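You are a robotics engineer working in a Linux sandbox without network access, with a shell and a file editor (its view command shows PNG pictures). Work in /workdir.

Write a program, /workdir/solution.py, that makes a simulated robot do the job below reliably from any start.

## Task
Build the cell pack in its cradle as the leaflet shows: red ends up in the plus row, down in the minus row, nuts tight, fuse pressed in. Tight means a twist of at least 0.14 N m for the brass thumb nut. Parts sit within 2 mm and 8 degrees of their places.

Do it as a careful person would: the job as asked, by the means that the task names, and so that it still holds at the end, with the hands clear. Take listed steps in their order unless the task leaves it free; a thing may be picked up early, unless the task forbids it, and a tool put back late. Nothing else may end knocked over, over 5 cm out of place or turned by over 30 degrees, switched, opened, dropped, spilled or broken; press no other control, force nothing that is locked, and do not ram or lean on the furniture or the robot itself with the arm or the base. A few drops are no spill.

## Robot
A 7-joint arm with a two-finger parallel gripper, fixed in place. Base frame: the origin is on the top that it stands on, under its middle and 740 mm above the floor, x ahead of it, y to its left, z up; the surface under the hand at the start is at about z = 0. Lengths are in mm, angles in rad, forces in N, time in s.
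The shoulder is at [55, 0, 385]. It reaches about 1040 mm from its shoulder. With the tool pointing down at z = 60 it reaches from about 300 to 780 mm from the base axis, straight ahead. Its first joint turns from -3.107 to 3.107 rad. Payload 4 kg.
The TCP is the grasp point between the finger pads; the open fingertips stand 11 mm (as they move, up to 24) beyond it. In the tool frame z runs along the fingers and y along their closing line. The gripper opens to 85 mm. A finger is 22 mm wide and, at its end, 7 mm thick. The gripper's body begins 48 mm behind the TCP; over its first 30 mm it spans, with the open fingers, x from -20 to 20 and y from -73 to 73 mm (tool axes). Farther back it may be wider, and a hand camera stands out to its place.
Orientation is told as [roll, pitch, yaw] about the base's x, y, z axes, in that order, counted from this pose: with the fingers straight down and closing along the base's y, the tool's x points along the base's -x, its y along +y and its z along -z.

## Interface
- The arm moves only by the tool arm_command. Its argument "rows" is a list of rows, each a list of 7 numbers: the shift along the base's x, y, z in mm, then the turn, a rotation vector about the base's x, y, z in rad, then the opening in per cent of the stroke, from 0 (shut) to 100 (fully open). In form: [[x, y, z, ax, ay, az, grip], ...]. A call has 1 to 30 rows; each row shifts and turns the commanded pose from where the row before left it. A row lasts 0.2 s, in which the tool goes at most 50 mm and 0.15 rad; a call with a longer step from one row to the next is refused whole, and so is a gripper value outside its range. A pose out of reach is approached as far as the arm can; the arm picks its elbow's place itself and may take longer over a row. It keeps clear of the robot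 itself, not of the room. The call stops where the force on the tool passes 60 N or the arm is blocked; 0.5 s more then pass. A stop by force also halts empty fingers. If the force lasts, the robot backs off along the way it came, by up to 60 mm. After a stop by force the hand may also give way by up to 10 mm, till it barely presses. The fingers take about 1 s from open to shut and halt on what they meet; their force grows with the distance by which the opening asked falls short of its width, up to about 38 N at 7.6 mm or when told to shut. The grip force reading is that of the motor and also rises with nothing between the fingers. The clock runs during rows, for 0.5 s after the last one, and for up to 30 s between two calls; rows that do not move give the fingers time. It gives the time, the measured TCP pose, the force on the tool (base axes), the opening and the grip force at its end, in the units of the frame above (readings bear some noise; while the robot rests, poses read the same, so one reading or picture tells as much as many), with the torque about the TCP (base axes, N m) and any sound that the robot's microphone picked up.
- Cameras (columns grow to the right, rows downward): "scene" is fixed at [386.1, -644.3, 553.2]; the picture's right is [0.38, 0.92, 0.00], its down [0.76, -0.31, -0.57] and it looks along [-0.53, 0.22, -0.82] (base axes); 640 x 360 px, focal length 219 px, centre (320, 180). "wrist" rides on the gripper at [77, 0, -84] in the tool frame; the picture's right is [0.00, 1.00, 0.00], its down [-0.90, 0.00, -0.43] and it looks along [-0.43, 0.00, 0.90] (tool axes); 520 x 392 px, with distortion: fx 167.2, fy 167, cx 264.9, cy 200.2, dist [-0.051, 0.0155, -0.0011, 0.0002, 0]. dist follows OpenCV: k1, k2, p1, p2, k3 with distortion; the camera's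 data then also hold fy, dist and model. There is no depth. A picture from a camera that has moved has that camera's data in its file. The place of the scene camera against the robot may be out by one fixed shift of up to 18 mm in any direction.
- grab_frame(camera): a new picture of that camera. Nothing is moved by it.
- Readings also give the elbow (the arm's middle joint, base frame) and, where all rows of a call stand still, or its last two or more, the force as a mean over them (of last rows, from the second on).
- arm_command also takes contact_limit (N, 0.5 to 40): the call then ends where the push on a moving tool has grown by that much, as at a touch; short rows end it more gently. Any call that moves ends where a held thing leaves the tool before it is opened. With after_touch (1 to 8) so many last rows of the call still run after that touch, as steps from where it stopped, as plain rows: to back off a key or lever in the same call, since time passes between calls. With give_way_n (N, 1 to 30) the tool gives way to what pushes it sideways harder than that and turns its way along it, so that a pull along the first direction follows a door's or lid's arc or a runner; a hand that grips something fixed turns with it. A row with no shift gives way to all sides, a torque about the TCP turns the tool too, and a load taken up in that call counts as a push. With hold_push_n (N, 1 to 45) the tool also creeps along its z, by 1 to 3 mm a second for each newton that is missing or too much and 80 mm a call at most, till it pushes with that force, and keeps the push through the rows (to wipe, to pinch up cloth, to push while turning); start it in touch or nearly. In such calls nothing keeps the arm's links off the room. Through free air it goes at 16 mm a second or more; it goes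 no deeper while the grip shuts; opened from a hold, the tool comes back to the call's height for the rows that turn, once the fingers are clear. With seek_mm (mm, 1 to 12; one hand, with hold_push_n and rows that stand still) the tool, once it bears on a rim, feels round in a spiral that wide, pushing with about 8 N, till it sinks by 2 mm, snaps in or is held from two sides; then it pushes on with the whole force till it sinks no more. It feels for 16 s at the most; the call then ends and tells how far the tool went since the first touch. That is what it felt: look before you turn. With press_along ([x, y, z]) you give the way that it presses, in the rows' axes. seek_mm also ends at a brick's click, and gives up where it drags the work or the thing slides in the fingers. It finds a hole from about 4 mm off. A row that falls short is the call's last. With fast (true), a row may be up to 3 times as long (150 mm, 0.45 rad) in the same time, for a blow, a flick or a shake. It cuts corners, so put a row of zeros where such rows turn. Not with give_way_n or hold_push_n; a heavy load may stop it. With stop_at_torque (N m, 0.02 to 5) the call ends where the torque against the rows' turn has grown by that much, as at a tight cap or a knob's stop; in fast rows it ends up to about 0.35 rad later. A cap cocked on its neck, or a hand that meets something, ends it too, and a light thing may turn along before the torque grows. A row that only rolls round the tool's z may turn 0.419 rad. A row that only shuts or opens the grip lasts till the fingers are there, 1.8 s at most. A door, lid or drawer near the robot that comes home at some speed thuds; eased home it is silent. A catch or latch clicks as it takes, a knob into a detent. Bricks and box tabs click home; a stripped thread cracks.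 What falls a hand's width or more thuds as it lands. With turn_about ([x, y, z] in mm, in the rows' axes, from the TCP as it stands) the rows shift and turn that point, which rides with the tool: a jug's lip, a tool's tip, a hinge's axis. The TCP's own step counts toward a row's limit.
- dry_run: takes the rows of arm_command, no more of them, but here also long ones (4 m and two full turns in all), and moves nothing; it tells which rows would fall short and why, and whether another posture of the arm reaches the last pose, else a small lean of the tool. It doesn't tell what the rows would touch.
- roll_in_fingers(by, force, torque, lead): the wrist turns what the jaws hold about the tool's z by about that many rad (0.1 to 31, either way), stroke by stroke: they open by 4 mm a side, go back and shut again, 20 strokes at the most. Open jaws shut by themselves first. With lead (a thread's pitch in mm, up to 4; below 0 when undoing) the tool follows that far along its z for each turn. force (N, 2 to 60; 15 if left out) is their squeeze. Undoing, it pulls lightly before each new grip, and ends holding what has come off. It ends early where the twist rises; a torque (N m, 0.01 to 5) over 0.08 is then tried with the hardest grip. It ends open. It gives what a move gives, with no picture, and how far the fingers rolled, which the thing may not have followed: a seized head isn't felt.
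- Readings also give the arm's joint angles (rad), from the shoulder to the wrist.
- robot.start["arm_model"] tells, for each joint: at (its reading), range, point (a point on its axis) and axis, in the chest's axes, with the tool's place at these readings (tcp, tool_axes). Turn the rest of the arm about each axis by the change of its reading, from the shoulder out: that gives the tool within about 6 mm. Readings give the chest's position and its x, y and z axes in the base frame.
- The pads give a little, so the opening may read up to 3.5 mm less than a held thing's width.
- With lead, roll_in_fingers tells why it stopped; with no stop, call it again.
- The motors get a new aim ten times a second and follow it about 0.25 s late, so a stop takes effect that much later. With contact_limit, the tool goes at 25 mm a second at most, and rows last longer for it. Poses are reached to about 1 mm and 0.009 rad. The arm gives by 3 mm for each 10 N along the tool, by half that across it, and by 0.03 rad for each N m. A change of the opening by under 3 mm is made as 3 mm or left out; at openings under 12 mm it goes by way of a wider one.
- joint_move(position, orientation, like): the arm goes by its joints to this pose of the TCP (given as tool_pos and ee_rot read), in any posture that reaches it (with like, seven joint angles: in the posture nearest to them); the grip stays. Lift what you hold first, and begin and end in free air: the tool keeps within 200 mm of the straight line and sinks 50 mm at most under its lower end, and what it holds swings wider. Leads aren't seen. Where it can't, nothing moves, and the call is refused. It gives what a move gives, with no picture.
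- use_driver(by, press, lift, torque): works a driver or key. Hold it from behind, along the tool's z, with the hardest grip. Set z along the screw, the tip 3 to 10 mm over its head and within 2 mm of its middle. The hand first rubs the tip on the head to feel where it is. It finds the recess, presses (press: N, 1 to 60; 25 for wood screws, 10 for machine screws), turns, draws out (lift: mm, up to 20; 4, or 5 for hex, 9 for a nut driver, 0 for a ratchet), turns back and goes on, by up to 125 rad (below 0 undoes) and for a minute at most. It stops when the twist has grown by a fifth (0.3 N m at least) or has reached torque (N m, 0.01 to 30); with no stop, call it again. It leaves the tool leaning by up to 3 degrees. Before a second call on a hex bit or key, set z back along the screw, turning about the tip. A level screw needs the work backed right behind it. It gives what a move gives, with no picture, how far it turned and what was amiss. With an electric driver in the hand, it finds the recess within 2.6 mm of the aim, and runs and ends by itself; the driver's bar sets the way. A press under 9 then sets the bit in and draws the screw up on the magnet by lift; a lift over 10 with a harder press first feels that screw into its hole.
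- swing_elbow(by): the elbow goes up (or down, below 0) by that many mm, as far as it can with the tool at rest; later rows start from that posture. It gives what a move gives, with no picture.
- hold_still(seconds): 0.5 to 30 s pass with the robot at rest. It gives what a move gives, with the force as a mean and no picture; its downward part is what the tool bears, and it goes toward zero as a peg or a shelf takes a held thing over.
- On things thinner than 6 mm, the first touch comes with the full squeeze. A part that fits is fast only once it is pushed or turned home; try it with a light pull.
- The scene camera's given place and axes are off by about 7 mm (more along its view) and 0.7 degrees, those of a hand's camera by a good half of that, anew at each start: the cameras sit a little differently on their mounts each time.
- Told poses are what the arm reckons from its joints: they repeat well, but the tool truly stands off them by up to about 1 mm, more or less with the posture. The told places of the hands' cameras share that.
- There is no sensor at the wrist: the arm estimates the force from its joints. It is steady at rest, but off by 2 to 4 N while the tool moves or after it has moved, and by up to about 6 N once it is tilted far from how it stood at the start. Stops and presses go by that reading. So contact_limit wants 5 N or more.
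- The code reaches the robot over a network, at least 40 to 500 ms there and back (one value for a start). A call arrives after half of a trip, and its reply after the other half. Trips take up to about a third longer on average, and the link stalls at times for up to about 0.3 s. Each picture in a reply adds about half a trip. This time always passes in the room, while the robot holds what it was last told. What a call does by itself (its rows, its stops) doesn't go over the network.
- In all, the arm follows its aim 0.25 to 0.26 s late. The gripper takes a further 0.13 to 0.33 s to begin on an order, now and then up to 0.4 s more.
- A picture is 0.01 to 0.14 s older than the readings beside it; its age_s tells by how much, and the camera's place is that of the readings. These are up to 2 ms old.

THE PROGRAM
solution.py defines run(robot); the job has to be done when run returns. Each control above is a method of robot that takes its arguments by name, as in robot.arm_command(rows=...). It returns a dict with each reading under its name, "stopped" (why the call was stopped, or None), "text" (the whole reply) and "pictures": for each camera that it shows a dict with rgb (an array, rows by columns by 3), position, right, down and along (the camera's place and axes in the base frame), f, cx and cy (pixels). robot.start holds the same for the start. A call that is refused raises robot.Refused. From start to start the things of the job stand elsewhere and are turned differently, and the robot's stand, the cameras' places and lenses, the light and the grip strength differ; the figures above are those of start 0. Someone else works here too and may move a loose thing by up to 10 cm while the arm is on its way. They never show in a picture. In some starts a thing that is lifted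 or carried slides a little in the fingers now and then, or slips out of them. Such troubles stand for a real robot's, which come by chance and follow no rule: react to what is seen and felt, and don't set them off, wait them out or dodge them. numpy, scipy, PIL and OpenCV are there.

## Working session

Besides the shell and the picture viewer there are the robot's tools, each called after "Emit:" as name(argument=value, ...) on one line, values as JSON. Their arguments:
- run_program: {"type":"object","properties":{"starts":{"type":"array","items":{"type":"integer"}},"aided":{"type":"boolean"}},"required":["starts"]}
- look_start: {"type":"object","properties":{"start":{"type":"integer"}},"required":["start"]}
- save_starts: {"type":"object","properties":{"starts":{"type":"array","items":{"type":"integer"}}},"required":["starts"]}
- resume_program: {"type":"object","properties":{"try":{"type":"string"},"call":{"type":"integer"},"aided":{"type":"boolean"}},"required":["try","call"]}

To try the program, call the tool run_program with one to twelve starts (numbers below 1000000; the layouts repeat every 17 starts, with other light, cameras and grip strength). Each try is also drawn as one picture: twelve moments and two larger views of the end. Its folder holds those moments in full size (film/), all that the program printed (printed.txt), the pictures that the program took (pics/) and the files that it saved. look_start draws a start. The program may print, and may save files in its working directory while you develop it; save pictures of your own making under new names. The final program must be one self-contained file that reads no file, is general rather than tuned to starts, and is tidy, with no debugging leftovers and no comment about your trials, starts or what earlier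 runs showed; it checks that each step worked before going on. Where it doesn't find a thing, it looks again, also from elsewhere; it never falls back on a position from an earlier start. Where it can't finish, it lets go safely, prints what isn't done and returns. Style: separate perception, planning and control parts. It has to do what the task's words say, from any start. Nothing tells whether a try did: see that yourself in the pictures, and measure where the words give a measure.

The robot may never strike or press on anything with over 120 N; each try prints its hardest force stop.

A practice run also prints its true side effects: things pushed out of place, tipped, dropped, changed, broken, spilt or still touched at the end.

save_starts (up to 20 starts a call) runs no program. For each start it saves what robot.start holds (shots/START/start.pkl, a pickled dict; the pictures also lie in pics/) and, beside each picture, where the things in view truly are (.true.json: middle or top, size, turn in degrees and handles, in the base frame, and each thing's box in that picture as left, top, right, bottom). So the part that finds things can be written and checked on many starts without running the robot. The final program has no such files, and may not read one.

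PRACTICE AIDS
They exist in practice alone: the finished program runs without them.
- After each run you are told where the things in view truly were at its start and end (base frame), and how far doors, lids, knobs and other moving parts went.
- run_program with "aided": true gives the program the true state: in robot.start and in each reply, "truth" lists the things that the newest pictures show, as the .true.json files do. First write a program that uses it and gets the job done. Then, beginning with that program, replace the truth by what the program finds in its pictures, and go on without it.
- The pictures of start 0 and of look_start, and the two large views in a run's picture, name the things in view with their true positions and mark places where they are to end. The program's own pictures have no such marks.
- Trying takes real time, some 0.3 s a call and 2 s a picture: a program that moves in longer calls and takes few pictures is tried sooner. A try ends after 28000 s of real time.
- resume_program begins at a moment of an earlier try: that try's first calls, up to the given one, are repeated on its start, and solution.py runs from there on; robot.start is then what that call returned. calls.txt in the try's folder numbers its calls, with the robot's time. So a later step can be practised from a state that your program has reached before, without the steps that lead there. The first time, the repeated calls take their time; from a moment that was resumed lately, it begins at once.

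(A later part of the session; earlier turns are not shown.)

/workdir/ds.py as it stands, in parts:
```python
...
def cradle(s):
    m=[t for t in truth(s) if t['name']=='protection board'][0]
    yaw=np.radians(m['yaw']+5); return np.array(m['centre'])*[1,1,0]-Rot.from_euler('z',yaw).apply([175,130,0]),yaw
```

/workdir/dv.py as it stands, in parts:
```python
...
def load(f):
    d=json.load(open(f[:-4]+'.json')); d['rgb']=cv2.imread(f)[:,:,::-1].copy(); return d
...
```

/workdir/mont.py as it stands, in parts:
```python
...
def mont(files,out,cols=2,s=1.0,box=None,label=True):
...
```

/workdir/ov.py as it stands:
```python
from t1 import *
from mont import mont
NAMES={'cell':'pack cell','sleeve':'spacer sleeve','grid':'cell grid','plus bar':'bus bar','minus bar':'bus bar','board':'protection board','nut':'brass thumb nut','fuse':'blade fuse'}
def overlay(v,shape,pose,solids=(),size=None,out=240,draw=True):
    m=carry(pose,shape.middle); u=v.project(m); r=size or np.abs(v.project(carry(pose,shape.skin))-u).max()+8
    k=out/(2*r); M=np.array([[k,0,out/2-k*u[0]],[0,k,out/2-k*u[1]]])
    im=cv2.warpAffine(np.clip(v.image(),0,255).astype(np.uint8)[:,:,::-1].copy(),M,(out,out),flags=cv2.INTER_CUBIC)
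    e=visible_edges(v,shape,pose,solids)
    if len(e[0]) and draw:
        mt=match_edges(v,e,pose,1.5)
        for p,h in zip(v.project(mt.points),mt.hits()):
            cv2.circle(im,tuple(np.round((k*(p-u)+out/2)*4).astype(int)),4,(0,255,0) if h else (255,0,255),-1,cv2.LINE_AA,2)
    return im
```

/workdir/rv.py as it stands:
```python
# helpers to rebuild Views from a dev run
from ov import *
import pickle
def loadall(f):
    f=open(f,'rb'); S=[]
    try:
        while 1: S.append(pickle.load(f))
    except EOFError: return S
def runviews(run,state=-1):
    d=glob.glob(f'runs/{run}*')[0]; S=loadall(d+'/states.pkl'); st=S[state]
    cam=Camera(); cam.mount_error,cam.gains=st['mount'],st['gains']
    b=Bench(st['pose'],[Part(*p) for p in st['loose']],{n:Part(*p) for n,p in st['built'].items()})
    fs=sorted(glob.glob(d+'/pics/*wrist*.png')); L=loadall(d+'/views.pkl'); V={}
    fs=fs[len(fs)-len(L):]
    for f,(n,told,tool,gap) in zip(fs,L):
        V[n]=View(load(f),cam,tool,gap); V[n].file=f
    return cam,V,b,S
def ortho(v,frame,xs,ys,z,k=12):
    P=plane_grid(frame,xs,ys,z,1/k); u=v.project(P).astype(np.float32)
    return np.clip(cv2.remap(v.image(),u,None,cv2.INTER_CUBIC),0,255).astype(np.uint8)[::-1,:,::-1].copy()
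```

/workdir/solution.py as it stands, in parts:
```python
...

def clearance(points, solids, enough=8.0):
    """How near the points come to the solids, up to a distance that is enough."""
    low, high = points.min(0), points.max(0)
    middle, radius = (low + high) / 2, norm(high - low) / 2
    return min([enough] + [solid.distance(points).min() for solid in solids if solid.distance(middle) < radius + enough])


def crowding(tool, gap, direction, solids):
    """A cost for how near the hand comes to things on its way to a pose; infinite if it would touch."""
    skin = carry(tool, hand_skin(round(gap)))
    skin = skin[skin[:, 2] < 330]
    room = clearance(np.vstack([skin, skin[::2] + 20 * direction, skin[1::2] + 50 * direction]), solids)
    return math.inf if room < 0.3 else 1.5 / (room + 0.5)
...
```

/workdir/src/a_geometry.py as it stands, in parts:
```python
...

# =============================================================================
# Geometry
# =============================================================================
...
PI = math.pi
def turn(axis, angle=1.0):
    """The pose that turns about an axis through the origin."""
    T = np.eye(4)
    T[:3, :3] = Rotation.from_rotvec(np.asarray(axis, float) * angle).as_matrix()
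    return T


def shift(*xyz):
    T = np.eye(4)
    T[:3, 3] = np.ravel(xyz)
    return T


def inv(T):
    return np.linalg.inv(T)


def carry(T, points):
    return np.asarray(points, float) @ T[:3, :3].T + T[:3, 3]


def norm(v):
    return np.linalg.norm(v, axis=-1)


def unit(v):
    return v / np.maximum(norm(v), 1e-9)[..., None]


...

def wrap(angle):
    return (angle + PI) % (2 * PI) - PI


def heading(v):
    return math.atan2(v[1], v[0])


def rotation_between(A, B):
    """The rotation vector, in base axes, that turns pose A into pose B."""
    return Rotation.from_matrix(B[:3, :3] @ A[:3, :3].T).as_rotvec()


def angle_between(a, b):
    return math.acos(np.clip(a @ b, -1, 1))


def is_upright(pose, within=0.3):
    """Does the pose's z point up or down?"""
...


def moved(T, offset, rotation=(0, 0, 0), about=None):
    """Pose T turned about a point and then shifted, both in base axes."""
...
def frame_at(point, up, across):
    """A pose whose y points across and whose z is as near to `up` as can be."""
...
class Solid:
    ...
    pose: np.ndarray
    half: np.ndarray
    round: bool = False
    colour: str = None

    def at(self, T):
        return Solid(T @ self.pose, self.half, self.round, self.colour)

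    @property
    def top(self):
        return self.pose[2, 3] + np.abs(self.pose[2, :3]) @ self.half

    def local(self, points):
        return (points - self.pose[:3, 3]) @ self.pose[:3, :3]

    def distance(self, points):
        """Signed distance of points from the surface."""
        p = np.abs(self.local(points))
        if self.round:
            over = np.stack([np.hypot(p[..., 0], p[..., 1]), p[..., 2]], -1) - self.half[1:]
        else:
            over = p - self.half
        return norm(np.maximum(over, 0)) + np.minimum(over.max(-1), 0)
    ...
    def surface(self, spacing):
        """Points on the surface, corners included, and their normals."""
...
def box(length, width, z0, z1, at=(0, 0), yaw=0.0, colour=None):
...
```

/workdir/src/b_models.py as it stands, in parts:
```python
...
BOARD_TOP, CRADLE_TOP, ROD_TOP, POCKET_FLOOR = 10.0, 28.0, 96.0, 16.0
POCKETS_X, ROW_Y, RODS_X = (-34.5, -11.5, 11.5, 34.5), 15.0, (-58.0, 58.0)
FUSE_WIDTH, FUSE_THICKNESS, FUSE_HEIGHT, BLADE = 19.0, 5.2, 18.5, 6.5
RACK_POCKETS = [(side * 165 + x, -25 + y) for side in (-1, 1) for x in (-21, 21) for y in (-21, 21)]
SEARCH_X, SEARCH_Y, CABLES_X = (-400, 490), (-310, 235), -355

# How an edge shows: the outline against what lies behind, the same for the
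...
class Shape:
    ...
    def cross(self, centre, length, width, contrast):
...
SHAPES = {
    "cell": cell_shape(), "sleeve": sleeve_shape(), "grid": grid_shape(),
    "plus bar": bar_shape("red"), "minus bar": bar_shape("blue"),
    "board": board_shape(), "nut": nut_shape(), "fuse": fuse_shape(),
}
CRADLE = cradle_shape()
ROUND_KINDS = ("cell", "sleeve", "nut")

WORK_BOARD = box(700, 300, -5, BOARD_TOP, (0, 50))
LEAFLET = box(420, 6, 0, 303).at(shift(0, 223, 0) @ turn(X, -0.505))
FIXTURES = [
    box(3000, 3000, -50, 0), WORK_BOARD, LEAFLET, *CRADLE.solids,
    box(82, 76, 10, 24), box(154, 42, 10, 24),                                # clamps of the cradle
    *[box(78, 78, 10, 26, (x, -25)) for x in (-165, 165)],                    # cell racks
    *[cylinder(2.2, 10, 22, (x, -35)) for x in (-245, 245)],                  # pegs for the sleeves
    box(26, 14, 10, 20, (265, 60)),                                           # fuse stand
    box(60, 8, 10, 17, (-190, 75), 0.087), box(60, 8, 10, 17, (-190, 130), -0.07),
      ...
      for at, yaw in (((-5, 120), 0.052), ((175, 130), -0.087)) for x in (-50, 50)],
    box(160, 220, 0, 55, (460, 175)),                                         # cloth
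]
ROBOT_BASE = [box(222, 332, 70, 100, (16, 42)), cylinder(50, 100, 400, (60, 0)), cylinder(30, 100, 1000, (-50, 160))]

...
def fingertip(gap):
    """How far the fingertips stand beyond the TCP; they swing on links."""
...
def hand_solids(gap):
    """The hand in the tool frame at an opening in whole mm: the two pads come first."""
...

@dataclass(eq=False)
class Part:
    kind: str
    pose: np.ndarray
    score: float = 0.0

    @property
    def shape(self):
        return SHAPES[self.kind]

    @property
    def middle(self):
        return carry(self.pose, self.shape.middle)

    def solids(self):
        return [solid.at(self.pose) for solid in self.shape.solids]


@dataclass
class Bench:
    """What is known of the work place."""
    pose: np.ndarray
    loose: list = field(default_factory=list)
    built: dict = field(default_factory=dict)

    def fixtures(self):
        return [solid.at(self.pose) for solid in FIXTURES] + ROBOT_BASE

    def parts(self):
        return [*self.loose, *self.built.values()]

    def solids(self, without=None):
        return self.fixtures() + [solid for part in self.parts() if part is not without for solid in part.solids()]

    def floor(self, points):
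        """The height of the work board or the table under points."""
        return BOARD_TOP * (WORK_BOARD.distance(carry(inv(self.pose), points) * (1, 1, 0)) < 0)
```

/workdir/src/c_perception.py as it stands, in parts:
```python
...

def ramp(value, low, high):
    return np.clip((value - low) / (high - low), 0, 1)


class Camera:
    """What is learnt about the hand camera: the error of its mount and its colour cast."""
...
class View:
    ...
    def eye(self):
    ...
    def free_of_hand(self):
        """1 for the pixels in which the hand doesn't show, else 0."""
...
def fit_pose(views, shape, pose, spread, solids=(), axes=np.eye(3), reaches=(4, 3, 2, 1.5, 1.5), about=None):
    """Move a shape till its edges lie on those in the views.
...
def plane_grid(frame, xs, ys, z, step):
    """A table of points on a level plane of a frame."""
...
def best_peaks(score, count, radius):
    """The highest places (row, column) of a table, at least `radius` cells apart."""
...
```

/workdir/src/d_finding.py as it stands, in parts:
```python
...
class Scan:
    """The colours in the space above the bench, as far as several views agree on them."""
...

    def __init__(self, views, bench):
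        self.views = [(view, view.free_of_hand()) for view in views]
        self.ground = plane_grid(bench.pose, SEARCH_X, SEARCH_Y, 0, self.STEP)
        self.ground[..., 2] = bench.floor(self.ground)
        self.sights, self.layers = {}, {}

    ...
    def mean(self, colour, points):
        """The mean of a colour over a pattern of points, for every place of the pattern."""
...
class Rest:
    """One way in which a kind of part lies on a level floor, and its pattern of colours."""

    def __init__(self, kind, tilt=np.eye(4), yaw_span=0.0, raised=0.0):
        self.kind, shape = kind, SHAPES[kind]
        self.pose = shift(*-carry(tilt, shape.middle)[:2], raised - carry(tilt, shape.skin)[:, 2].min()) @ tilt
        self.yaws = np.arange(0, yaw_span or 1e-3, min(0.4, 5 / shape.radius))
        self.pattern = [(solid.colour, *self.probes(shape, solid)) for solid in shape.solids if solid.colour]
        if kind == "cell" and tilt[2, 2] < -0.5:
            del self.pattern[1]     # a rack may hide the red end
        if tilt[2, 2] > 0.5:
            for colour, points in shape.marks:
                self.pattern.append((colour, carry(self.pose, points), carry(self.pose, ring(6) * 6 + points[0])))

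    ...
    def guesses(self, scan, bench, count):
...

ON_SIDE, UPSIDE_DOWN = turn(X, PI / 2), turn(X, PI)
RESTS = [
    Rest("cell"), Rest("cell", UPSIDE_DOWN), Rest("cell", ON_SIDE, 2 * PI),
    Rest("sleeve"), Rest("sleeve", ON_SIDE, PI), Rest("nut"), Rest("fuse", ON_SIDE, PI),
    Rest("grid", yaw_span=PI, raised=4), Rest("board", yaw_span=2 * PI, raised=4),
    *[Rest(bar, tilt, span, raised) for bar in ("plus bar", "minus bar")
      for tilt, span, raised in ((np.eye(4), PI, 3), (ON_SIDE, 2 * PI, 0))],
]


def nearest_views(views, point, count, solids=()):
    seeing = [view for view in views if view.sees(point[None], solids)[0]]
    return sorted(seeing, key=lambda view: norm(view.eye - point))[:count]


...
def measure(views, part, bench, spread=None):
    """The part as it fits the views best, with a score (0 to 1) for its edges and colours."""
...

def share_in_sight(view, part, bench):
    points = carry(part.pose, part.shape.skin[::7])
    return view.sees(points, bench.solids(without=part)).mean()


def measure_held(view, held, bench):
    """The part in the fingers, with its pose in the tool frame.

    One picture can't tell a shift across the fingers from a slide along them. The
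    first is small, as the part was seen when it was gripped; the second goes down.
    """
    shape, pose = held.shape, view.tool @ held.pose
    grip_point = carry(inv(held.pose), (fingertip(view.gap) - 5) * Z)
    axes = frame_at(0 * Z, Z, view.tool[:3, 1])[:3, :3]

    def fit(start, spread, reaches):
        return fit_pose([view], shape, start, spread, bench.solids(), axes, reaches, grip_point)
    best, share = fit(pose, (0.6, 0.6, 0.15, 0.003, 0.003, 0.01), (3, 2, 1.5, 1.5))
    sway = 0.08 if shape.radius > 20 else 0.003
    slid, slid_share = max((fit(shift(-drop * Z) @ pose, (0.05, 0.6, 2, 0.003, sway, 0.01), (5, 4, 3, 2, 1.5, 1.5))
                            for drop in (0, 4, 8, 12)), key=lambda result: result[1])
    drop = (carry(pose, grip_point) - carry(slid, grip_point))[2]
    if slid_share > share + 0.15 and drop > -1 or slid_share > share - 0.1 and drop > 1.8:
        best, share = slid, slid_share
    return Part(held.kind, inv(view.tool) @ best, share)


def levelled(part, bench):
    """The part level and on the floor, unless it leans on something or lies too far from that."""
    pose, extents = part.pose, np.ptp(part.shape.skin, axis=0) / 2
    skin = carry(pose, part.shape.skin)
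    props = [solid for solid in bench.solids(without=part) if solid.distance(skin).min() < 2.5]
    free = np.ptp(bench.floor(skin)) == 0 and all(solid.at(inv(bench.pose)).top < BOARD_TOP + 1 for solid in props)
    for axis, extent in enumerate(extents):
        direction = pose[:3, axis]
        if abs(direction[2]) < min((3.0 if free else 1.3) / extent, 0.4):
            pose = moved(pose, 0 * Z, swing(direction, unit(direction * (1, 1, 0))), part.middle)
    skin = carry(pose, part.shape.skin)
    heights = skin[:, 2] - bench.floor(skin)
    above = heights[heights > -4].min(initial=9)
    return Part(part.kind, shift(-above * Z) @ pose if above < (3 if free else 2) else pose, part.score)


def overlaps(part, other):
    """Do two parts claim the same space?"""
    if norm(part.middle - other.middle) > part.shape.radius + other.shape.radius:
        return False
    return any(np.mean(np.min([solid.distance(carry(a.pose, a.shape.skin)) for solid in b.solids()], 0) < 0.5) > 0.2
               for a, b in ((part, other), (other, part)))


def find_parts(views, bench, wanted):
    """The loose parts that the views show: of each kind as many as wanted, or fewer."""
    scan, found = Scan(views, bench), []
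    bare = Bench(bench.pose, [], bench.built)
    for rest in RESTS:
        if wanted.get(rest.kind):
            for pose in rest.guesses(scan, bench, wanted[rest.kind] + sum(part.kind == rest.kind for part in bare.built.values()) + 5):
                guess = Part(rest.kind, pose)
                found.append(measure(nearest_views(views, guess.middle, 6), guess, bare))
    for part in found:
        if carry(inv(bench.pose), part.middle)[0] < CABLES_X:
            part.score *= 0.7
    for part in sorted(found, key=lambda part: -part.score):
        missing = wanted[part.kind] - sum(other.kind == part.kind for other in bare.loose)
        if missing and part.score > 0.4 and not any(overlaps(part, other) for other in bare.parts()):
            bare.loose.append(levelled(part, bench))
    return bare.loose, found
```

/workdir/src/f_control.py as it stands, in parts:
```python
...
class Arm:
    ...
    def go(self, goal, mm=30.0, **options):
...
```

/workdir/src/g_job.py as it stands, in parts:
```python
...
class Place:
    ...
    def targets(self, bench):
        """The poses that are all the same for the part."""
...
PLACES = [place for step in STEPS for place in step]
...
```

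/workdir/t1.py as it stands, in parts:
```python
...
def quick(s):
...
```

```bash
cd /workdir
cat > t7.py <<'EOF'
from rv import *
np.set_printoptions(precision=2,suppress=True,linewidth=200)
for run in ('012_start5','012_start0','014'):
    cam,V,b,S=runviews(run)
    d=glob.glob(f'runs/{run}*')[0]
    for f in sorted(glob.glob(d+'/ov*_hand.png')):
        n=int(f.split('/ov')[1][:4]); st=[s for s in S if s['call']<n][-1]
        bb=Bench(st['pose'],[],{k:Part(*p) for k,p in st['built'].items()})
        pl=[p for p in PLACES if p.name==st['name']][0]
        ref=bb.built.get('board') or bb.built.get('grid')
        v=V[n]; held=Part(pl.kind,shift(0,0,v.tool[2,3]+0)@np.eye(4))
        sh,pose=(ref.shape,ref.pose) if ref else (CRADLE,bb.pose)
        out=[]
        for zs in (0.1,1.0):
            P,share=fit_pose([v],sh,pose,(1,1,zs,.002,.002,.01),bb.solids(without=ref)[:2]+[s for p in bb.parts() if p is not ref for s in p.solids()],reaches=(3,2,1.5,1.5))
            t=pl.targets(bb)[0][:3,3]
            out+=[carry(P@inv(pose),t)-t,round(share,2)]
        print(run[:3],st['name'],*out)
for s in (5,0,14):
    d=load(f'shots/{s}/pics/000_scene.png'); c,yaw=cradle(s)
    print(s,c,yaw,np.array(d['position']))
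EOF
python3 t7.py 2>&1 | sed 's/np.float64//g'
```

```text
012 plus cell 1 [-0.02 -0.21 -0.  ] 0.92 [-0.03 -0.2  -0.13] 0.92
012 plus cell 2 [ 0.2   0.43 -0.  ] 0.95 [0.2  0.42 0.05] 0.95
012 plus cell 3 [ 0.48  0.61 -0.  ] 0.95 [0.49 0.6  0.09] 0.95
012 plus cell 4 [ 0.41  0.67 -0.  ] 0.96 [ 0.4   0.67 -0.05] 0.96
012 minus cell 1 [0.47 0.56 0.  ] 0.95 [0.46 0.56 0.17] 0.95
012 minus cell 2 [ 0.32  0.04 -0.  ] 1.0 [ 0.32  0.05 -0.07] 1.0
012 minus cell 3 [0.49 0.17 0.  ] 1.0 [0.51 0.19 0.18] 1.0
012 minus cell 4 [0.34 0.45 0.  ] 1.0 [0.37 0.46 0.08] 1.0
012 sleeve 1 [ 0.32 -0.26 -0.  ] 0.94 [ 0.33 -0.25 -0.1 ] 0.94
012 sleeve 2 [ 0.71  0.33 -0.  ] 1.0 [ 0.65  0.34 -0.16] 1.0
012 grid [ 0.74  0.17 -0.  ] 0.52 [ 0.71  0.17 -0.32] 0.52
012 plus bar [ 0.5   0.25 -0.  ] 0.62 [ 0.5   0.25 -0.01] 0.62
012 minus bar [ 0.86  0.11 -0.01] 0.55 [ 0.81  0.08 -0.16] 0.55
012 board [ 0.49  0.4  -0.01] 0.17 [ 0.26  0.41 -0.33] 0.16
012 nut 1 [ 1.21 -0.07 -0.01] 0.74 [ 1.32 -0.28 -0.35] 0.74
012 nut 2 [ 0.54 -0.3  -0.03] 0.54 [ 0.84 -0.32  0.23] 0.54
012 plus cell 1 [ 0.26 -0.23 -0.01] 0.78 [ 0.27 -0.24 -0.05] 0.78
012 plus cell 2 [ 0.15  0.02 -0.  ] 0.95 [ 0.16  0.02 -0.04] 0.95
012 plus cell 3 [ 0.1   0.28 -0.  ] 0.95 [ 0.1   0.29 -0.05] 0.95
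012 plus cell 4 [ 0.14  0.01 -0.  ] 0.91 [0.14 0.01 0.02] 0.91
012 minus cell 1 [ 0.09 -0.04 -0.  ] 0.99 [ 0.09 -0.04 -0.02] 0.99
012 minus cell 2 [0.05 0.03 0.  ] 1.0 [0.05 0.03 0.09] 1.0
012 minus cell 3 [ 0.14  0.22 -0.  ] 1.0 [ 0.15  0.23 -0.04] 1.0
012 minus cell 4 [ 0.18 -0.04 -0.  ] 1.0 [ 0.18 -0.01 -0.07] 1.0
012 sleeve 1 [-0.33  0.25  0.  ] 0.94 [-0.26  0.22 -0.16] 0.94
012 sleeve 2 [ 0.46 -0.34  0.  ] 1.0 [ 0.46 -0.33 -0.04] 1.0
014 fuse [ 1.17  0.47 -0.02] 0.82 [ 1.18  0.53 -0.23] 0.82
5 [380. 255.   0.] 0.0 [ 407.6 -479.2  720.6]
0 [ 255. -430.    0.] -1.5707963267948966 [ 386.1 -644.3  553.2]
14 [378.33 -17.18   0.  ] -0.7853981633974483 [409.  488.1 713. ]
```

```bash
cd /workdir && cat > t8.py <<'EOF'
from rv import *
d=load('shots/5/pics/000_scene.png'); A=np.array([d['right'],d['down'],d['along']]).T; c,yaw=cradle(5)
for name,(u,v),z in (('corner',(461,288),0),('wall line',(375,208),0),('near edge',(330,345),0),('yellow box foot',(268,140),60),('back edge',(300,190),0)):
    r=A@np.array([(u-d['cx'])/d['f'],(v-d['cy'])/d['f'],1]); p=np.array(d['position']); p=p+r*(z-p[2])/r[2]; print(name,np.round(p-c))
cam,vs,b=quick(5)
ims=[]
for v in vs[9:13]: ims.append(v.raw[:,:,::-1].copy())
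mont([cv2.imread('shots/5/pics/000_scene.png'),ims[0]],'v/a.png',2)
EOF
python3 t8.py
```

```text
corner [ 610. -377.    0.]
wall line [563.  56.   0.]
near edge [ 178. -395.    0.]
yellow box foot [256. 765.  60.]
back edge [306. 293.   0.]
```

View /workdir/v/a.png

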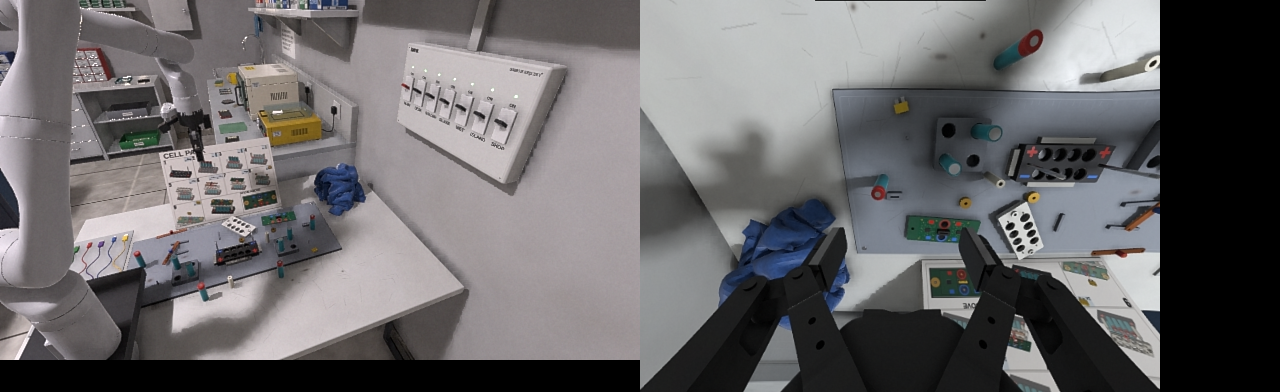

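```bash
cd /workdir && cp -r src src_v1 && python3 - <<'EOF'
p='src/b_models.py'; s=open(p).read()
s=s.replace('''RACK_POCKETS = [(side * 165 + x, -25 + y) for side in (-1, 1) for x in (-21, 21) for y in (-21, 21)]
SEARCH_X, SEARCH_Y, CABLES_X = (-400, 490), (-310, 235), -355
''','''NUT_PITCH = 0.8
SEARCH_X, SEARCH_Y, CABLES_X = (-400, 520), (-380, 235), -355
''')
s=s.replace('''    box(160, 220, 0, 55, (460, 175)),                                         # cloth
''','''    box(160, 220, 0, 55, (460, 175)),                                         # cloth
    box(100, 3000, 0, 1500, (610, 0)),                                        # wall
''')
s=s.replace('''ROUND_KINDS = ("cell", "sleeve", "nut")
''','''ROUND_KINDS = ("cell", "sleeve", "nut")
UPRIGHT, ON_SIDE, UPSIDE_DOWN = np.eye(4), turn(X, PI / 2), turn(X, PI)


def laid(kind, tilt):
    """The pose of a tilted part that touches the ground with its middle over the origin."""
    shape = SHAPES[kind]
    return shift(*-carry(tilt, shape.middle)[:2], -carry(tilt, shape.skin)[:, 2].min()) @ tilt

''')
s=s.replace('''        return BOARD_TOP * (WORK_BOARD.distance(carry(inv(self.pose), points) * (1, 1, 0)) < 0)
''','''        return BOARD_TOP * (WORK_BOARD.distance(carry(inv(self.pose), points) * (1, 1, 0)) < 0)

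    def roof(self, points):
        """The height of whatever is broad enough to lie on at the points: racks, cradle and pack too."""
        heights = self.floor(points)
        for solid in self.solids():
            if is_upright(solid.pose) and BOARD_TOP < solid.top < ROD_TOP and solid.half[0] > 8:
                over = solid.distance(points * (1, 1, 0) + solid.pose[2, 3] * Z) < 5
                heights = np.maximum(heights, solid.top * over)
        return heights
''')
s=s.replace('''    def solids(self):
        return [solid.at(self.pose) for solid in self.shape.solids]
''','''    @property
    def skin(self):
        return carry(self.pose, self.shape.skin)

    def solids(self):
        return [solid.at(self.pose) for solid in self.shape.solids]
''')
open(p,'w').write(s.rstrip()+'\n\n\n')

p='src/a_geometry.py'; s=open(p).read()
s=s.replace('''        return self.pose[2, 3] + np.abs(self.pose[2, :3]) @ self.half
''','''        slope = np.abs(self.pose[2, :3])
        return self.pose[2, 3] + slope @ self.half
''').replace('''        slope = np.abs(self.pose[2, :3])
        return self.pose[2, 3] + slope @ self.half
''','''        return self.pose[2, 3] + np.abs(self.pose[2, :3]) @ self.half
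''')
s=s.replace('''def wrap(angle):''','''def ramp(value, low, high):
    return np.clip((value - low) / (high - low), 0, 1)


def wrap(angle):''')
open(p,'w').write(s)
p='src/c_perception.py'; s=open(p).read()
s=s.replace('''def ramp(value, low, high):
    return np.clip((value - low) / (high - low), 0, 1)


''','')
open(p,'w').write(s.rstrip()+'\n\n\n')

p='src/d_finding.py'; s=open(p).read()
s=s.replace('''    def __init__(self, views, bench):
        self.views = [(view, view.free_of_hand()) for view in views]
        self.ground = plane_grid(bench.pose, SEARCH_X, SEARCH_Y, 0, self.STEP)
        self.ground[..., 2] = bench.floor(self.ground)''','''    def __init__(self, views, bench, ground_height):
        self.views = [(view, view.free_of_hand()) for view in views]
        self.ground = plane_grid(bench.pose, SEARCH_X, SEARCH_Y, 0, self.STEP)
        self.ground[..., 2] = ground_height(self.ground)''')
s=s.replace("def __init__(self, kind, tilt=np.eye(4), yaw_span=0.0, raised=0.0):","def __init__(self, kind, tilt=UPRIGHT, yaw_span=0.0, propped=0.0):")
s=s.replace("self.pose = shift(*-carry(tilt, shape.middle)[:2], raised - carry(tilt, shape.skin)[:, 2].min()) @ tilt","self.pose = shift(propped * Z) @ laid(kind, tilt)")
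a=s.index("ON_SIDE, UPSIDE_DOWN = turn"); b=s.index("def nearest_views")
s=s[:a]+'''RESTS = [
    Rest("cell"), Rest("cell", UPSIDE_DOWN), Rest("cell", ON_SIDE, 2 * PI),
    Rest("sleeve"), Rest("sleeve", ON_SIDE, PI), Rest("nut"), Rest("nut", ON_SIDE, PI), Rest("fuse", ON_SIDE, PI),
    Rest("grid", yaw_span=PI, propped=4), Rest("board", yaw_span=2 * PI, propped=4),
    *[Rest(bar, tilt, span, propped) for bar in ("plus bar", "minus bar")
      for tilt, span, propped in ((UPRIGHT, PI, 3), (ON_SIDE, 2 * PI, 0))],
]


'''+s[b:]
a=s.index("def share_in_sight"); b=s.index("def measure_held")
s=s[:a]+'''def seat_shift(view, bench, point, held):
    """How far a point of the pack lies off its place, as the pack's top or the cradle shows in a view."""
    top = bench.built.get("board") or bench.built.get("grid")
    shape, pose = (top.shape, top.pose) if top else (CRADLE, bench.pose)
    hiding = [solid for part in (*bench.parts(), held) if part is not top for solid in part.solids()]
    seen, share = fit_pose([view], shape, pose, (1, 1, 0.3, 0.002, 0.002, 0.01), hiding, reaches=(3, 2, 1.5, 1.5))
    return (carry(seen @ inv(pose), point) - point) * (1, 1, 0) * (share > 0.45)


'''+s[b:]
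s=s.replace('''    pose, extents = part.pose, np.ptp(part.shape.skin, axis=0) / 2
    skin = carry(pose, part.shape.skin)
    props = [solid for solid in bench.solids(without=part) if solid.distance(skin).min() < 2.5]
    free = np.ptp(bench.floor(skin)) == 0 and all(solid.at(inv(bench.pose)).top < BOARD_TOP + 1 for solid in props)
''','''    pose, skin, extents = part.pose, part.skin, np.ptp(part.shape.skin, axis=0) / 2
    props = [solid for solid in bench.solids(without=part) if solid.top > BOARD_TOP + 1]
    free = np.ptp(bench.floor(skin)) == 0 and clearance(skin, props) > 2.5
''')
s=s.replace("solid.distance(carry(a.pose, a.shape.skin))","solid.distance(a.skin)")
a=s.index("def find_parts")
s=s[:a]+'''def find_parts(views, bench, wanted):
    """The loose parts that the views show: of each kind as many as wanted, or fewer."""
    bare, candidates, found = Bench(bench.pose, [], bench.built), [], []
    for ground_height in (bare.floor, bare.roof):
        unsure = wanted - Counter(part.kind for part in found if part.score > 0.6)
        scan = Scan(views, bare, ground_height)
        for rest in [rest for rest in RESTS if rest.kind in unsure]:
            count = sum(place.kind == rest.kind for place in PLACES) + 5
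            for guess in [Part(rest.kind, pose) for pose in rest.guesses(scan, bare, count)]:
                part = measure(nearest_views(views, guess.middle, 6), guess, bare)
                if carry(inv(bench.pose), part.middle)[0] < CABLES_X:   # the leads' plugs look much like parts
                    part.score *= 0.7
                candidates.append(part)
        found = []
        for part in sorted(candidates, key=lambda part: -part.score):
            missing = wanted[part.kind] - sum(other.kind == part.kind for other in found)
            if missing and part.score > 0.4 and not any(overlaps(part, other) for other in found + bare.parts()):
                found.append(levelled(part, bare))
    note("candidates", parts=candidates)
    return found


'''
open(p,'w').write(s)

# clearance moves to geometry
p='src/a_geometry.py'; s=open(p).read()
s=s.replace('''# =============================================================================
# Models''','''XX''')
s=s.rstrip()+'''


def clearance(points, solids, enough=8.0):
    """How near the points come to the solids, up to a distance that is enough."""
    low, high = points.min(0), points.max(0)
    middle, radius = (low + high) / 2, norm(high - low) / 2
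    near = [solid for solid in solids if solid.distance(middle) < radius + enough]
    return min([enough] + [solid.distance(points).min() for solid in near])


'''
open(p,'w').write(s)

p='src/b_models.py'; s=open(p).read()
s=s.rstrip()+'''


@dataclass(eq=False)
class Place:
    """Where a part is to go."""
    name: str
    kind: str
    pose: np.ndarray        # in the bench frame
    entry: float = 0.0      # how far above its seat the part meets what it goes into
    spins: int = 2          # in how many ways the fingers may stand round a round part there
    lean: float = 1.7       # how far the hand may lean there

    def targets(self, bench):
        """The poses that are all the same for the part."""
        middle = SHAPES[self.kind].middle
        alike = {"sleeve": [UPSIDE_DOWN], "nut": [UPSIDE_DOWN], "cell": [], "board": []}.get(self.kind, [turn(Z, PI)])
        return [bench.pose @ self.pose @ shift(middle) @ T @ shift(-middle) for T in (UPRIGHT, *alike)]


# The steps of the leaflet.
STEPS = [
    [Place(f"plus cell {n}", "cell", shift(x, -ROW_Y, POCKET_FLOOR), 12) for n, x in enumerate(POCKETS_X, 1)],
    [Place(f"minus cell {n}", "cell", shift(x, ROW_Y, POCKET_FLOOR + 65) @ UPSIDE_DOWN, 12)
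     for n, x in enumerate(POCKETS_X, 1)],
    [Place(f"sleeve {n}", "sleeve", shift(x, 0, CRADLE_TOP), 68, lean=0.5) for n, x in enumerate(RODS_X, 1)],
    [Place("grid", "grid", shift(0, 0, 72), 24)],
    [Place("plus bar", "plus bar", shift(0, -ROW_Y, 81), 4, lean=0.5)],
    [Place("minus bar", "minus bar", shift(0, ROW_Y, 81), 4, lean=0.5)],
    [Place("board", "board", shift(0, 0, 84), 12)],
    [Place(f"nut {n}", "nut", shift(x, 0, 87), 9, spins=8, lean=0.05) for n, x in enumerate(RODS_X, 1)],
    [Place("fuse", "fuse", shift(0, 0, 95 - BLADE), BLADE + 1.5)],
]
PLACES = [place for step in STEPS for place in step]


'''
open(p,'w').write(s)
EOF
cat > src/e_planning.py <<'EOF'
# =============================================================================
# Planning
# =============================================================================

SHOULDER, UPPER_ARM, FOREARM, WRIST = np.array([60.0, 0.0, 385.0]), 420.8, 314.4, 309.5
DOWN = turn(Y, PI)      # the tool at roll, pitch and yaw 0
CRUISE = 116.0          # only the leaflet stands higher than this on the bench
RELEASE = 5.0           # how far the fingers open to let go


# ---- the arm's reach and its ways -------------------------------------------

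def tool_pose(angles):
    """The tool's pose for the joint angles of an arm whose elbow stands upright."""
    base, shoulder, elbow, roll, bend, twist = angles
    return (shift(SHOULDER) @ turn(Z, base) @ turn(Y, shoulder) @ shift(UPPER_ARM * Z) @ turn(Y, elbow)
            @ shift(FOREARM * Z) @ turn(Z, -roll) @ turn(Y, bend) @ turn(Z, PI - twist) @ shift(WRIST * Z))


def wrist_offset(tool):
    return tool[:3, 3] - WRIST * tool[:3, 2] - SHOULDER


def postures(tool):
    """The two sets of joint angles for a pose: the wrist may bend either way."""
    wrist = wrist_offset(tool)
    span = np.clip(norm(wrist), UPPER_ARM - FOREARM + 1, UPPER_ARM + FOREARM - 1)
    elbow = math.acos((span ** 2 - UPPER_ARM ** 2 - FOREARM ** 2) / (2 * UPPER_ARM * FOREARM))
    shoulder = angle_between(Z, unit(wrist)) - math.asin(FOREARM * math.sin(elbow) / span)
    hand = (turn(Z, heading(wrist)) @ turn(Y, shoulder + elbow))[:3, :3].T @ tool[:3, :3]
    roll, bend, twist = -heading(hand[:, 2]), angle_between(Z, hand[:, 2]), heading(hand[2])
    return [np.array([heading(wrist), shoulder, elbow, wrap(roll + flip), bend * math.cos(flip), wrap(twist + flip)])
            for flip in (0, PI)]


def easiest_posture(tool):
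    return min(postures(tool), key=lambda angles: 1.3 * angles[3] ** 2 + angles[5] ** 2)


def strain(tool):
    """0 for a pose that the arm reaches with ease, more near its limits, infinite beyond them."""
    span = norm(wrist_offset(tool))
    if not 262 < span < 724:
        return math.inf
    base, _, _, roll, bend, twist = np.abs(easiest_posture(tool))
    if base > 2.4 or roll > 2.4 or bend > 1.98 or twist > 2.9:
        return math.inf
    limits = ramp(span, 690, 724) + ramp(span, 300, 262) + ramp(twist, 2.2, 2.9)
    return 2 * limits + ramp(roll, 0.5, 2.4) + 0.1 * twist


@lru_cache(maxsize=None)
def hand_skin(gap):
    return np.vstack([solid.surface(4.0 if solid.half.max() < 30 else 12.0)[0] for solid in hand_solids(gap)])


def raised(tool, skin, level=CRUISE):
    """The tool pose lifted, if need be, till none of the tool's points is below a level."""
    return shift(max(0.0, level - carry(tool, skin)[:, 2].min()) * Z) @ tool


def line(start, goal):
    """The straight path between two poses, as a function of 0 to 1."""
    offset, rotation = (goal - start)[:3, 3], rotation_between(start, goal)
    return lambda u: moved(start, u * offset, u * rotation)


def arc(start, joints, goal, skin, level):
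    """A path above a level that keeps the joints within their ranges; `joints` are those at its start."""
    first = min(postures(start), key=lambda angles: abs(angles[3] - joints[4]) + abs(wrap(angles[5] - joints[6])))
    first[5] = joints[6] + wrap(first[5] - joints[6])
    last = easiest_posture(goal)
    stops = [first, last]
    if first[4] * last[4] < 0:      # the wrist passes its stretched pose, which it can only do unrolled
        stops[1:1] = [stop * (1, 1, 1, 0, 1, 1) for stop in stops]
    knots = np.cumsum([0, *(norm(np.diff(stops, axis=0)) + 1e-6)])
    slips = [pose[:3, 3] - tool_pose(angles)[:3, 3] for pose, angles in ((start, first), (goal, last))]

    def path(u):
        pose = tool_pose([np.interp(u * knots[-1], knots, column) for column in np.transpose(stops)])
        pose[:3, 3] += (1 - u) * slips[0] + u * slips[1]
        pose[2, 3] = (1 - u) * start[2, 3] + u * goal[2, 3]
        return raised(pose, skin, level)
    return path


def steps(path, mm=42.0, rad=0.13):
    """Poses along a path, one for each row of a call; the first and last steps are short."""
    knots = np.linspace(0, 1, 31)
    lengths = [max(norm((b - a)[:3, 3]) / mm, norm(rotation_between(a, b)) / rad) + 1e-9
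               for a, b in itertools.pairwise(map(path, knots))]
    along = np.cumsum([0, *lengths])
    if along[-1] < 1e-3:
        return []
    shares = np.cumsum([0.5, *[1.0] * math.floor(along[-1]), 0.5] if along[-1] > 0.5 else [1.0])
    return [path(u) for u in np.interp(shares / shares[-1] * along[-1], along, knots)]


def route(start, joints, goal, skin, solids):
    """Poses that lead up, across and down to a goal, as low as the tall solids allow."""
    tall, ways = [solid for solid in solids if solid.top > CRUISE], []
    for level in (CRUISE, 200, 300):
        first, last = raised(start, skin, level), raised(goal, skin, level)
        across = steps(arc(first, joints, last, skin, level))
        room = min((clearance(carry(pose, skin[::4]), tall, 15) for pose in across), default=15)
        ways.append((room, steps(line(start, first), 25.0) + across + steps(line(last, goal), 25.0)))
        if room >= 15:
            break
    return max(ways, key=lambda way: way[0])[1]


def looking_down(point, yaw):
    return shift(point) @ turn(Z, yaw) @ DOWN


def nearest_in_reach(tool):
    """An upright pose, drawn toward the middle of the arm's range till it is reached with ease."""
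    wrist = wrist_offset(tool)
    flat, (near, far) = norm(wrist[:2]), (math.sqrt(max(span ** 2 - wrist[2] ** 2, 250 ** 2)) for span in (290, 690))
    return shift(wrist * (1, 1, 0) * (np.clip(flat, near, far) / flat - 1)) @ tool


# ---- grips ------------------------------------------------------------------

SLIGHT_TILTS = np.radians([0, -8, 8, -16, 16, -25, 25])
ALL_TILTS = np.radians(range(-50, 51, 10))


@dataclass
class Grip:
    tool: np.ndarray
    width: float
    approach: np.ndarray    # the direction from which the fingers come
    cost: float

    @property
    def opening(self):
        return self.width + 14

    @property
    def before(self):
        """The pose from which the fingers go straight in."""
        return shift(25 * self.approach) @ self.tool

    @property
    def hover(self):
        return raised(self.before, hand_skin(round(self.opening)))


def lean_cost(tilt):
    return 2 * abs(tilt) + tilt ** 2


@lru_cache(maxsize=None)
def tool_at_origin(width, depth, tilt):
    """The tool closing along y, with what its pads reach below the origin centred there."""
    tool = turn(Y, tilt) @ DOWN
    pad = carry(tool, [(x, 0, fingertip(width) - z) for x in np.linspace(-11, 11, 12) for z in range(0, 38, 2)])
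    top = pad[:, 2].min() + depth
    return shift(-pad[pad[:, 2] <= top, 0].mean(), 0, -top) @ tool


def holds(part):
    """Where a part can be held as it lies: the frame on top of each hold, its width, and depths and tilts to try."""
    x, y, z, _ = part.pose[:3].T
    upright = is_upright(part.pose, 0.7)
    if part.kind in ROUND_KINDS:
        width, length = 2 * part.shape.solids[0].half[0], 2 * part.shape.middle[2]
        if upright:
            up, depths = z * np.sign(z[2]), {"cell": (20, 14), "sleeve": (16, 12), "nut": (6.5,)}[part.kind]
            top = frame_at(part.middle + up * length / 2, up, y)
            tilts = [*SLIGHT_TILTS, *np.radians([-35, 35, -45, 45])]
            return [(top @ turn(Z, n * PI / 12), width, depths, tilts) for n in range(12)]
        ends = max(length / 2 - 11, 0)
        axes = [frame_at(part.middle + along * z, Z, unit(np.cross(Z, z))) for along in {0, -ends, ends}]
        return [(axis @ shift(width / 2 * Z), width, (width - 1.5, width - 3), ALL_TILTS) for axis in axes]
    if part.kind == "fuse":
        if upright:
            return [(frame_at(carry(part.pose, FUSE_HEIGHT * Z), z, x), FUSE_WIDTH, (9,), SLIGHT_TILTS)]
        up = y * np.sign(y[2])
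        ways = [(x, FUSE_WIDTH, FUSE_HEIGHT - below) for below in (0, 2, 4)] + [(z, FUSE_HEIGHT, FUSE_HEIGHT / 2)]
        return [(frame_at(carry(part.pose, along * Z) + up * FUSE_THICKNESS / 2, up, across), width,
                 (FUSE_THICKNESS - 0.4,), ALL_TILTS) for across, width, along in ways]
    if part.kind in ("grid", "board"):
        top, width, depths = (8, 56, (11, 7, 5)) if part.kind == "grid" else (3, 54, (5.2, 2.2))
        return [(frame_at(carry(part.pose, (along, 0, top)), z, y), width, depths, SLIGHT_TILTS)
                for along in (0,) if upright]
    if upright:     # a bar is held by its post
        return [(frame_at(carry(part.pose, 15 * Z), z, y), 12, (14.2, 11), SLIGHT_TILTS)]
    return [(frame_at(carry(part.pose, along * Z), Z, x) @ shift(5.8 * Z), 11.6, (10.5,), SLIGHT_TILTS[:5])
            for along in (15, 17)]


def grips(part):
    """All the grips that are worth trying on a part, the plainest first."""
    options = [Grip(frame @ turn(Z, spin) @ tool_at_origin(width, depth, tilt), width, frame[:3, 2], rank + lean_cost(tilt))
               for frame, width, depths, tilts in holds(part)
               for spin, (rank, depth), tilt in itertools.product((0, PI), enumerate(depths), tilts)]
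    return sorted(options, key=lambda grip: grip.cost)


def crowding(tool, gap, direction, solids):
    """A cost for how near the hand comes to things on its way to a pose; infinite if it would touch."""
    skin = carry(tool, hand_skin(round(gap)))
    room = clearance(np.vstack([skin, skin[::2] + 20 * direction, skin[1::2] + 50 * direction]), solids)
    return math.inf if room < 0.3 else 1.5 / (room + 0.5)


# ---- transfers --------------------------------------------------------------

@dataclass
class Transfer:
    part: Part
    grip: Grip
    place: Place
    target: np.ndarray      # the part's pose at the end
    cost: float

    @property
    def release(self):
        return self.target @ inv(self.part.pose) @ self.grip.tool


class Planner:
    """Chooses how to hold a part and where to take it."""

    def __init__(self, bench):
        self.bench = bench
        self.failed = []    # tool poses of grips that led to trouble

    def transfer(self, part, places, solids=None):
        """The best way to bring a part to one of the places, or None."""
        solids, best, bound = solids or self.bench.solids(without=part), None, math.inf
        for grip in grips(part):
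            cost = grip.cost + 2 * sum(np.allclose(grip.tool, tool, atol=[0.2, 0.2, 0.2, 4]) for tool in self.failed)
            cost += strain(grip.tool) if cost < bound else 0
            options = list(self.endings(part, grip, places, cost)) if cost < bound else []
            if min([option.cost for option in options], default=bound) >= bound:
                continue
            picking = self.picking_cost(part, grip, solids)
            for option in sorted(options, key=lambda option: option.cost):
                option.cost += picking
                if option.cost < bound:
                    option.cost += crowding(option.release, grip.width + RELEASE - 1, Z, solids)
                if option.cost < bound:
                    best, bound = option, option.cost
        return best

    @staticmethod
    def picking_cost(part, grip, solids):
        if clearance(carry(grip.tool, hand_skin(round(grip.width) + 2)), part.solids()) < 0.2:
            return math.inf
        return strain(grip.hover) / 2 + crowding(grip.tool, grip.opening, grip.approach, solids)

    def endings(self, part, grip, places, cost):
        """The transfers to the places with one grip; a round part may end turned about its axis."""
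        for place in places:
            for target in place.targets(self.bench):
                axis, spins = target[:3, 2], [0.0]
                if part.kind in ROUND_KINDS:
                    closing = (target @ inv(part.pose) @ grip.tool)[:3, 1]
                    across = self.bench.pose[:3, 1] if is_upright(target) else np.cross(Z, axis)
                    first = math.atan2(np.cross(closing, across) @ axis, closing @ across)
                    spins = first + np.arange(place.spins) * 2 * PI / place.spins
                for spin in spins:
                    option = Transfer(part, grip, place, target @ turn(Z, spin), cost)
                    lean = angle_between(option.release[:3, 2], -Z)
                    if lean < place.lean:
                        option.cost += lean_cost(lean) + strain(option.release)
                        yield option

    def free_spots(self, part):
        """Points of the work board with room for a part and the hand, the handiest first."""
        points = plane_grid(self.bench.pose, (-300, 301), (-70, 171), BOARD_TOP, 10.0)
        things = [solid for solid in self.bench.solids(without=part) if solid.top > BOARD_TOP + 1]
        room = np.min([solid.distance(points + height * Z) for solid in things for height in (4, 70)], 0) - part.shape.radius
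        score = 100 + np.minimum(room, 50) - 0.1 * np.abs(norm((points - SHOULDER)[..., :2]) - 430)
        return [points[spot] for spot in best_peaks(score * (room > 3), 4, 7) if room[spot] > 3]

    def stopover(self, part, places):
        """A transfer to a free spot, from where the part can be taken anew and brought to one of the places."""
        tilts = {"cell": (UPRIGHT, ON_SIDE), "sleeve": (UPRIGHT, ON_SIDE), "fuse": (ON_SIDE,)}.get(part.kind, (UPRIGHT,))
        if part.kind.endswith("bar") and not is_upright(part.pose, 0.7):
            tilts = (turn(X, 0.4),)     # as far as the hand can turn it; it falls flat from there
        solids, options = self.bench.solids(without=part), []
        for spot in self.free_spots(part):
            for tilt in tilts:
                for yaw in np.arange(1 if tilt is UPRIGHT and part.kind in ROUND_KINDS else 8) * PI / 4:
                    pose = shift(spot) @ turn(Z, yaw) @ laid(part.kind, tilt)
                    place = Place(None, part.kind, inv(self.bench.pose) @ pose, spins=12 if tilt is UPRIGHT else 2)
                    first = self.transfer(part, [place], solids)
                    if first:
                        second = self.transfer(levelled(Part(part.kind, pose), self.bench), places, solids)
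                        options.append((first.cost + (second.cost if second else 100), first))
            if any(cost < 100 for cost, _ in options):
                break
        return min(options, key=lambda option: option[0], default=(0, None))[1]


def parts_for(places, bench):
    """Groups of the loose parts that may go to some places, in the order in which to use them."""
    parts = [part for part in bench.loose if part.kind == places[0].kind]
    if places[0].kind != "cell":
        return [parts]
    ready = [part for part in parts if part.pose[2, 2] * places[0].pose[2, 2] > 0.75]
    lying = [part for part in parts if abs(part.pose[2, 2]) <= 0.75]
    return [ready, lying] if len(ready) >= len(places) else [lying, ready or parts]


EOF
cat > tplan.py <<'EOF'
from ov import *
import pickle
def note(*a,**k): pass
def simulate(b,verbose=False):
    P=Planner(b); out=[]
    for places in STEPS:
        places=list(places); n=0
        while places:
            tr=None; n+=1
            for parts in parts_for(places,b):
                c=[t for t in (P.transfer(p,places) for p in parts) if t]
                tr=min(c,key=lambda t:t.cost) if c else next((t for t in (P.stopover(p,places) for p in parts) if t),None)
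                if tr: break
            if not tr or n>8:
                out.append(places[0].kind+':NONE'); pl=places.pop(0); b.built[pl.name]=Part(pl.kind,pl.targets(b)[0]); b.loose.remove([p for p in b.loose if p.kind==pl.kind][0]); continue
            b.loose.remove(tr.part); a=np.degrees([angle_between(tr.grip.tool[:3,2],-Z),angle_between(tr.release[:3,2],-Z)])
            out.append(('' if tr.place.name else 'STAGE-')+tr.part.kind[0]+'%.1f'%tr.cost+('(%d/%d)'%tuple(a.round()) if a.max()>3 else ''))
            if tr.place.name: b.built[tr.place.name]=Part(tr.part.kind,tr.target); places.remove(tr.place)
            else: b.loose.append(levelled(Part(tr.part.kind,tr.target),b))
    return out
if __name__=='__main__':
  for s in map(int,sys.argv[1:]):
    cam,vs,b=quick(s); b.loose=[levelled(Part(*p),b) for p in pickle.load(open(f'v/parts{s}.pkl','rb'))]
    t=time.time(); out=simulate(b)
    print(s,' '.join(out),'%.0fs'%(time.time()-t),flush=True)
EOF
sed -i 's/^NOM=/def note(*a,**k): pass\nNOM=/' t1.py
mv src/f_control.py src/f_control.old; mv src/g_job.py src/g_job.old
(OMP_NUM_THREADS=1 python3 tplan.py 0 2 4 6 8 10 12 14 16 > v/p0.txt 2>&1 &) ; OMP_NUM_THREADS=1 timeout 550 python3 tplan.py 3 15 1 5 7 9 11 13 > v/p1.txt 2>&1; cat v/p0.txt v/p1.txt
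```

```text
0 c0.4 c0.4 c1.1(8/8) c1.5(8/8) c0.6 c0.7 c0.7 c0.7 s0.7 s3.8(16/16) grid:NONE p1.0 m1.8(5/0) b0.8 n0.7 n0.9 STAGE-f3.6(10/10) f6.6(40/50) 40s
2 c0.4 c0.4 c0.4 c1.0 c0.7 c0.7 c0.7 c0.7 s0.6 s0.6 g0.6 p1.0 m1.9 b0.8 n0.7 n0.7 STAGE-f6.9(40/40) f6.5(40/50) 39s
4 c0.4 c0.4 c0.8 c1.0(8/8) c0.7 c0.7 c1.2(8/8) c1.3(8/8) s0.6 s0.6 g0.6 p1.7 m2.0(19/0) b0.8 n0.7 n0.7 f6.5(30/60) 30s
6 c0.4 c0.6 c1.0(8/8) c1.1(8/8) c0.7 c0.7 c1.3(8/8) c1.3(8/8) s0.6 s0.6 g1.2(6/0) p1.0 m1.8 b0.8 n0.7 n0.8 f6.6(30/60) 31s
8 c0.4 c0.4 c0.4 c0.5 c0.7 c0.7 c0.7 c0.7 s1.7(8/8) s2.3(16/16) g0.6 STAGE-p5.9(16/51) p1.6 m2.3(21/0) b0.8 n0.7 n0.9 f8.8(30/60) 24s
10 c0.4 c0.5 c1.0(8/8) c1.1(8/8) c0.7 c0.7 c1.3(8/8) c1.3(8/8) s0.6 s0.6 g1.2(7/0) p1.7 m1.8 b0.8 n0.7 n0.7 STAGE-f6.3(16/40) f6.3(50/40) 42s
12 c0.4 c0.4 c0.4 c0.5 c0.7 c0.7 c1.2(8/8) c1.3(8/8) s0.6 s1.6(8/8) g1.7 p4.2(16/16) m1.8 b0.8 n0.7 n0.7 f6.7(30/60) 32s
14 c0.4 c0.4 c1.7(16/16) c2.2(8/8) c0.7 c0.7 c1.9(16/16) c2.7(25/25) s0.6 s4.7(16/16) g0.6(5/0) p1.6 m2.4(4/0) b0.8 n0.7 n1.8 f7.1(50/40) 22s
16 c0.4 c0.4 c0.4 c0.6 c0.7 c0.7 c0.7 c0.7 s0.6 STAGE-s5.0(40/41) s0.6 g2.1(11/0) p3.7(16/16) minus bar:NONE b0.8 n0.7 STAGE-n1.3(8/8) n0.7 f5.3(24/50) 35s
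3 STAGE-c2.8 c5.9(50/40) c0.4 c1.1(8/8) c2.3(16/16) c0.7 c0.7 c1.3(8/8) c1.9(16/16) s0.6 sleeve:NONE g0.7 p1.7 m1.9 b0.8 n0.7 n0.8 f6.0(50/40) 119s
15 c6.5(50/40) c0.4 c0.4 c0.5 c0.7 c0.7 c1.2(8/8) c1.3(8/8) s0.6 s3.7(25/25) g2.0(7/0) STAGE-p6.3(16/51) p1.8 m1.6 b0.8 n0.7 n0.8 f6.5(50/40) 36s
1 c0.4 c1.1(8/8) c1.1(8/8) c1.7(16/16) c0.7 c0.7 c1.2(8/8) c1.2(8/8) s0.6 s1.7(8/8) g1.9(8/0) p1.7 m1.5 b0.8 n0.7 n0.7 f6.3(40/50) 28s
5 c0.4 c0.4 c0.4 c1.7(16/16) c0.7 c0.7 c1.2(8/8) c1.3(8/8) s0.6 s0.6 g1.1(5/0) p1.7 m1.7 b0.8 n0.7 n0.8 f6.5(40/50) 30s
7 c0.4 c0.4 c0.4 c0.8 c0.7 c0.7 c1.3(8/8) c1.3(8/8) s0.6 s1.4(8/8) g0.9(6/0) p1.8 m1.9(14/0) b0.8 n0.8 n0.9 f8.3(0/90) 28s
9 c0.4 c0.4 c0.5 c0.9 c0.7 c0.7 c1.2(8/8) c1.3(8/8) s0.6 s2.4(16/16) g2.0(8/0) p3.1(16/16) m1.6 b0.8 n0.7 n0.8 f6.9(30/60) 31s
11 c0.4 c1.0(8/8) c1.1(8/8) c1.1(8/8) c0.7 c0.7 c1.2(8/8) c1.3(8/8) s0.6 s3.0(16/16) g0.6 p1.0 m1.9 b0.8 n0.7 n0.8 fuse:NONE 42s
13 c0.4 c0.4 c0.4 c1.9(8/8) c0.7 c0.7 c0.7 c0.7 s0.6 s0.9 g0.9 p1.0 m1.8 b0.8 n0.7 n0.7 STAGE-f3.3(9/10) f6.4(50/40) 33s
```

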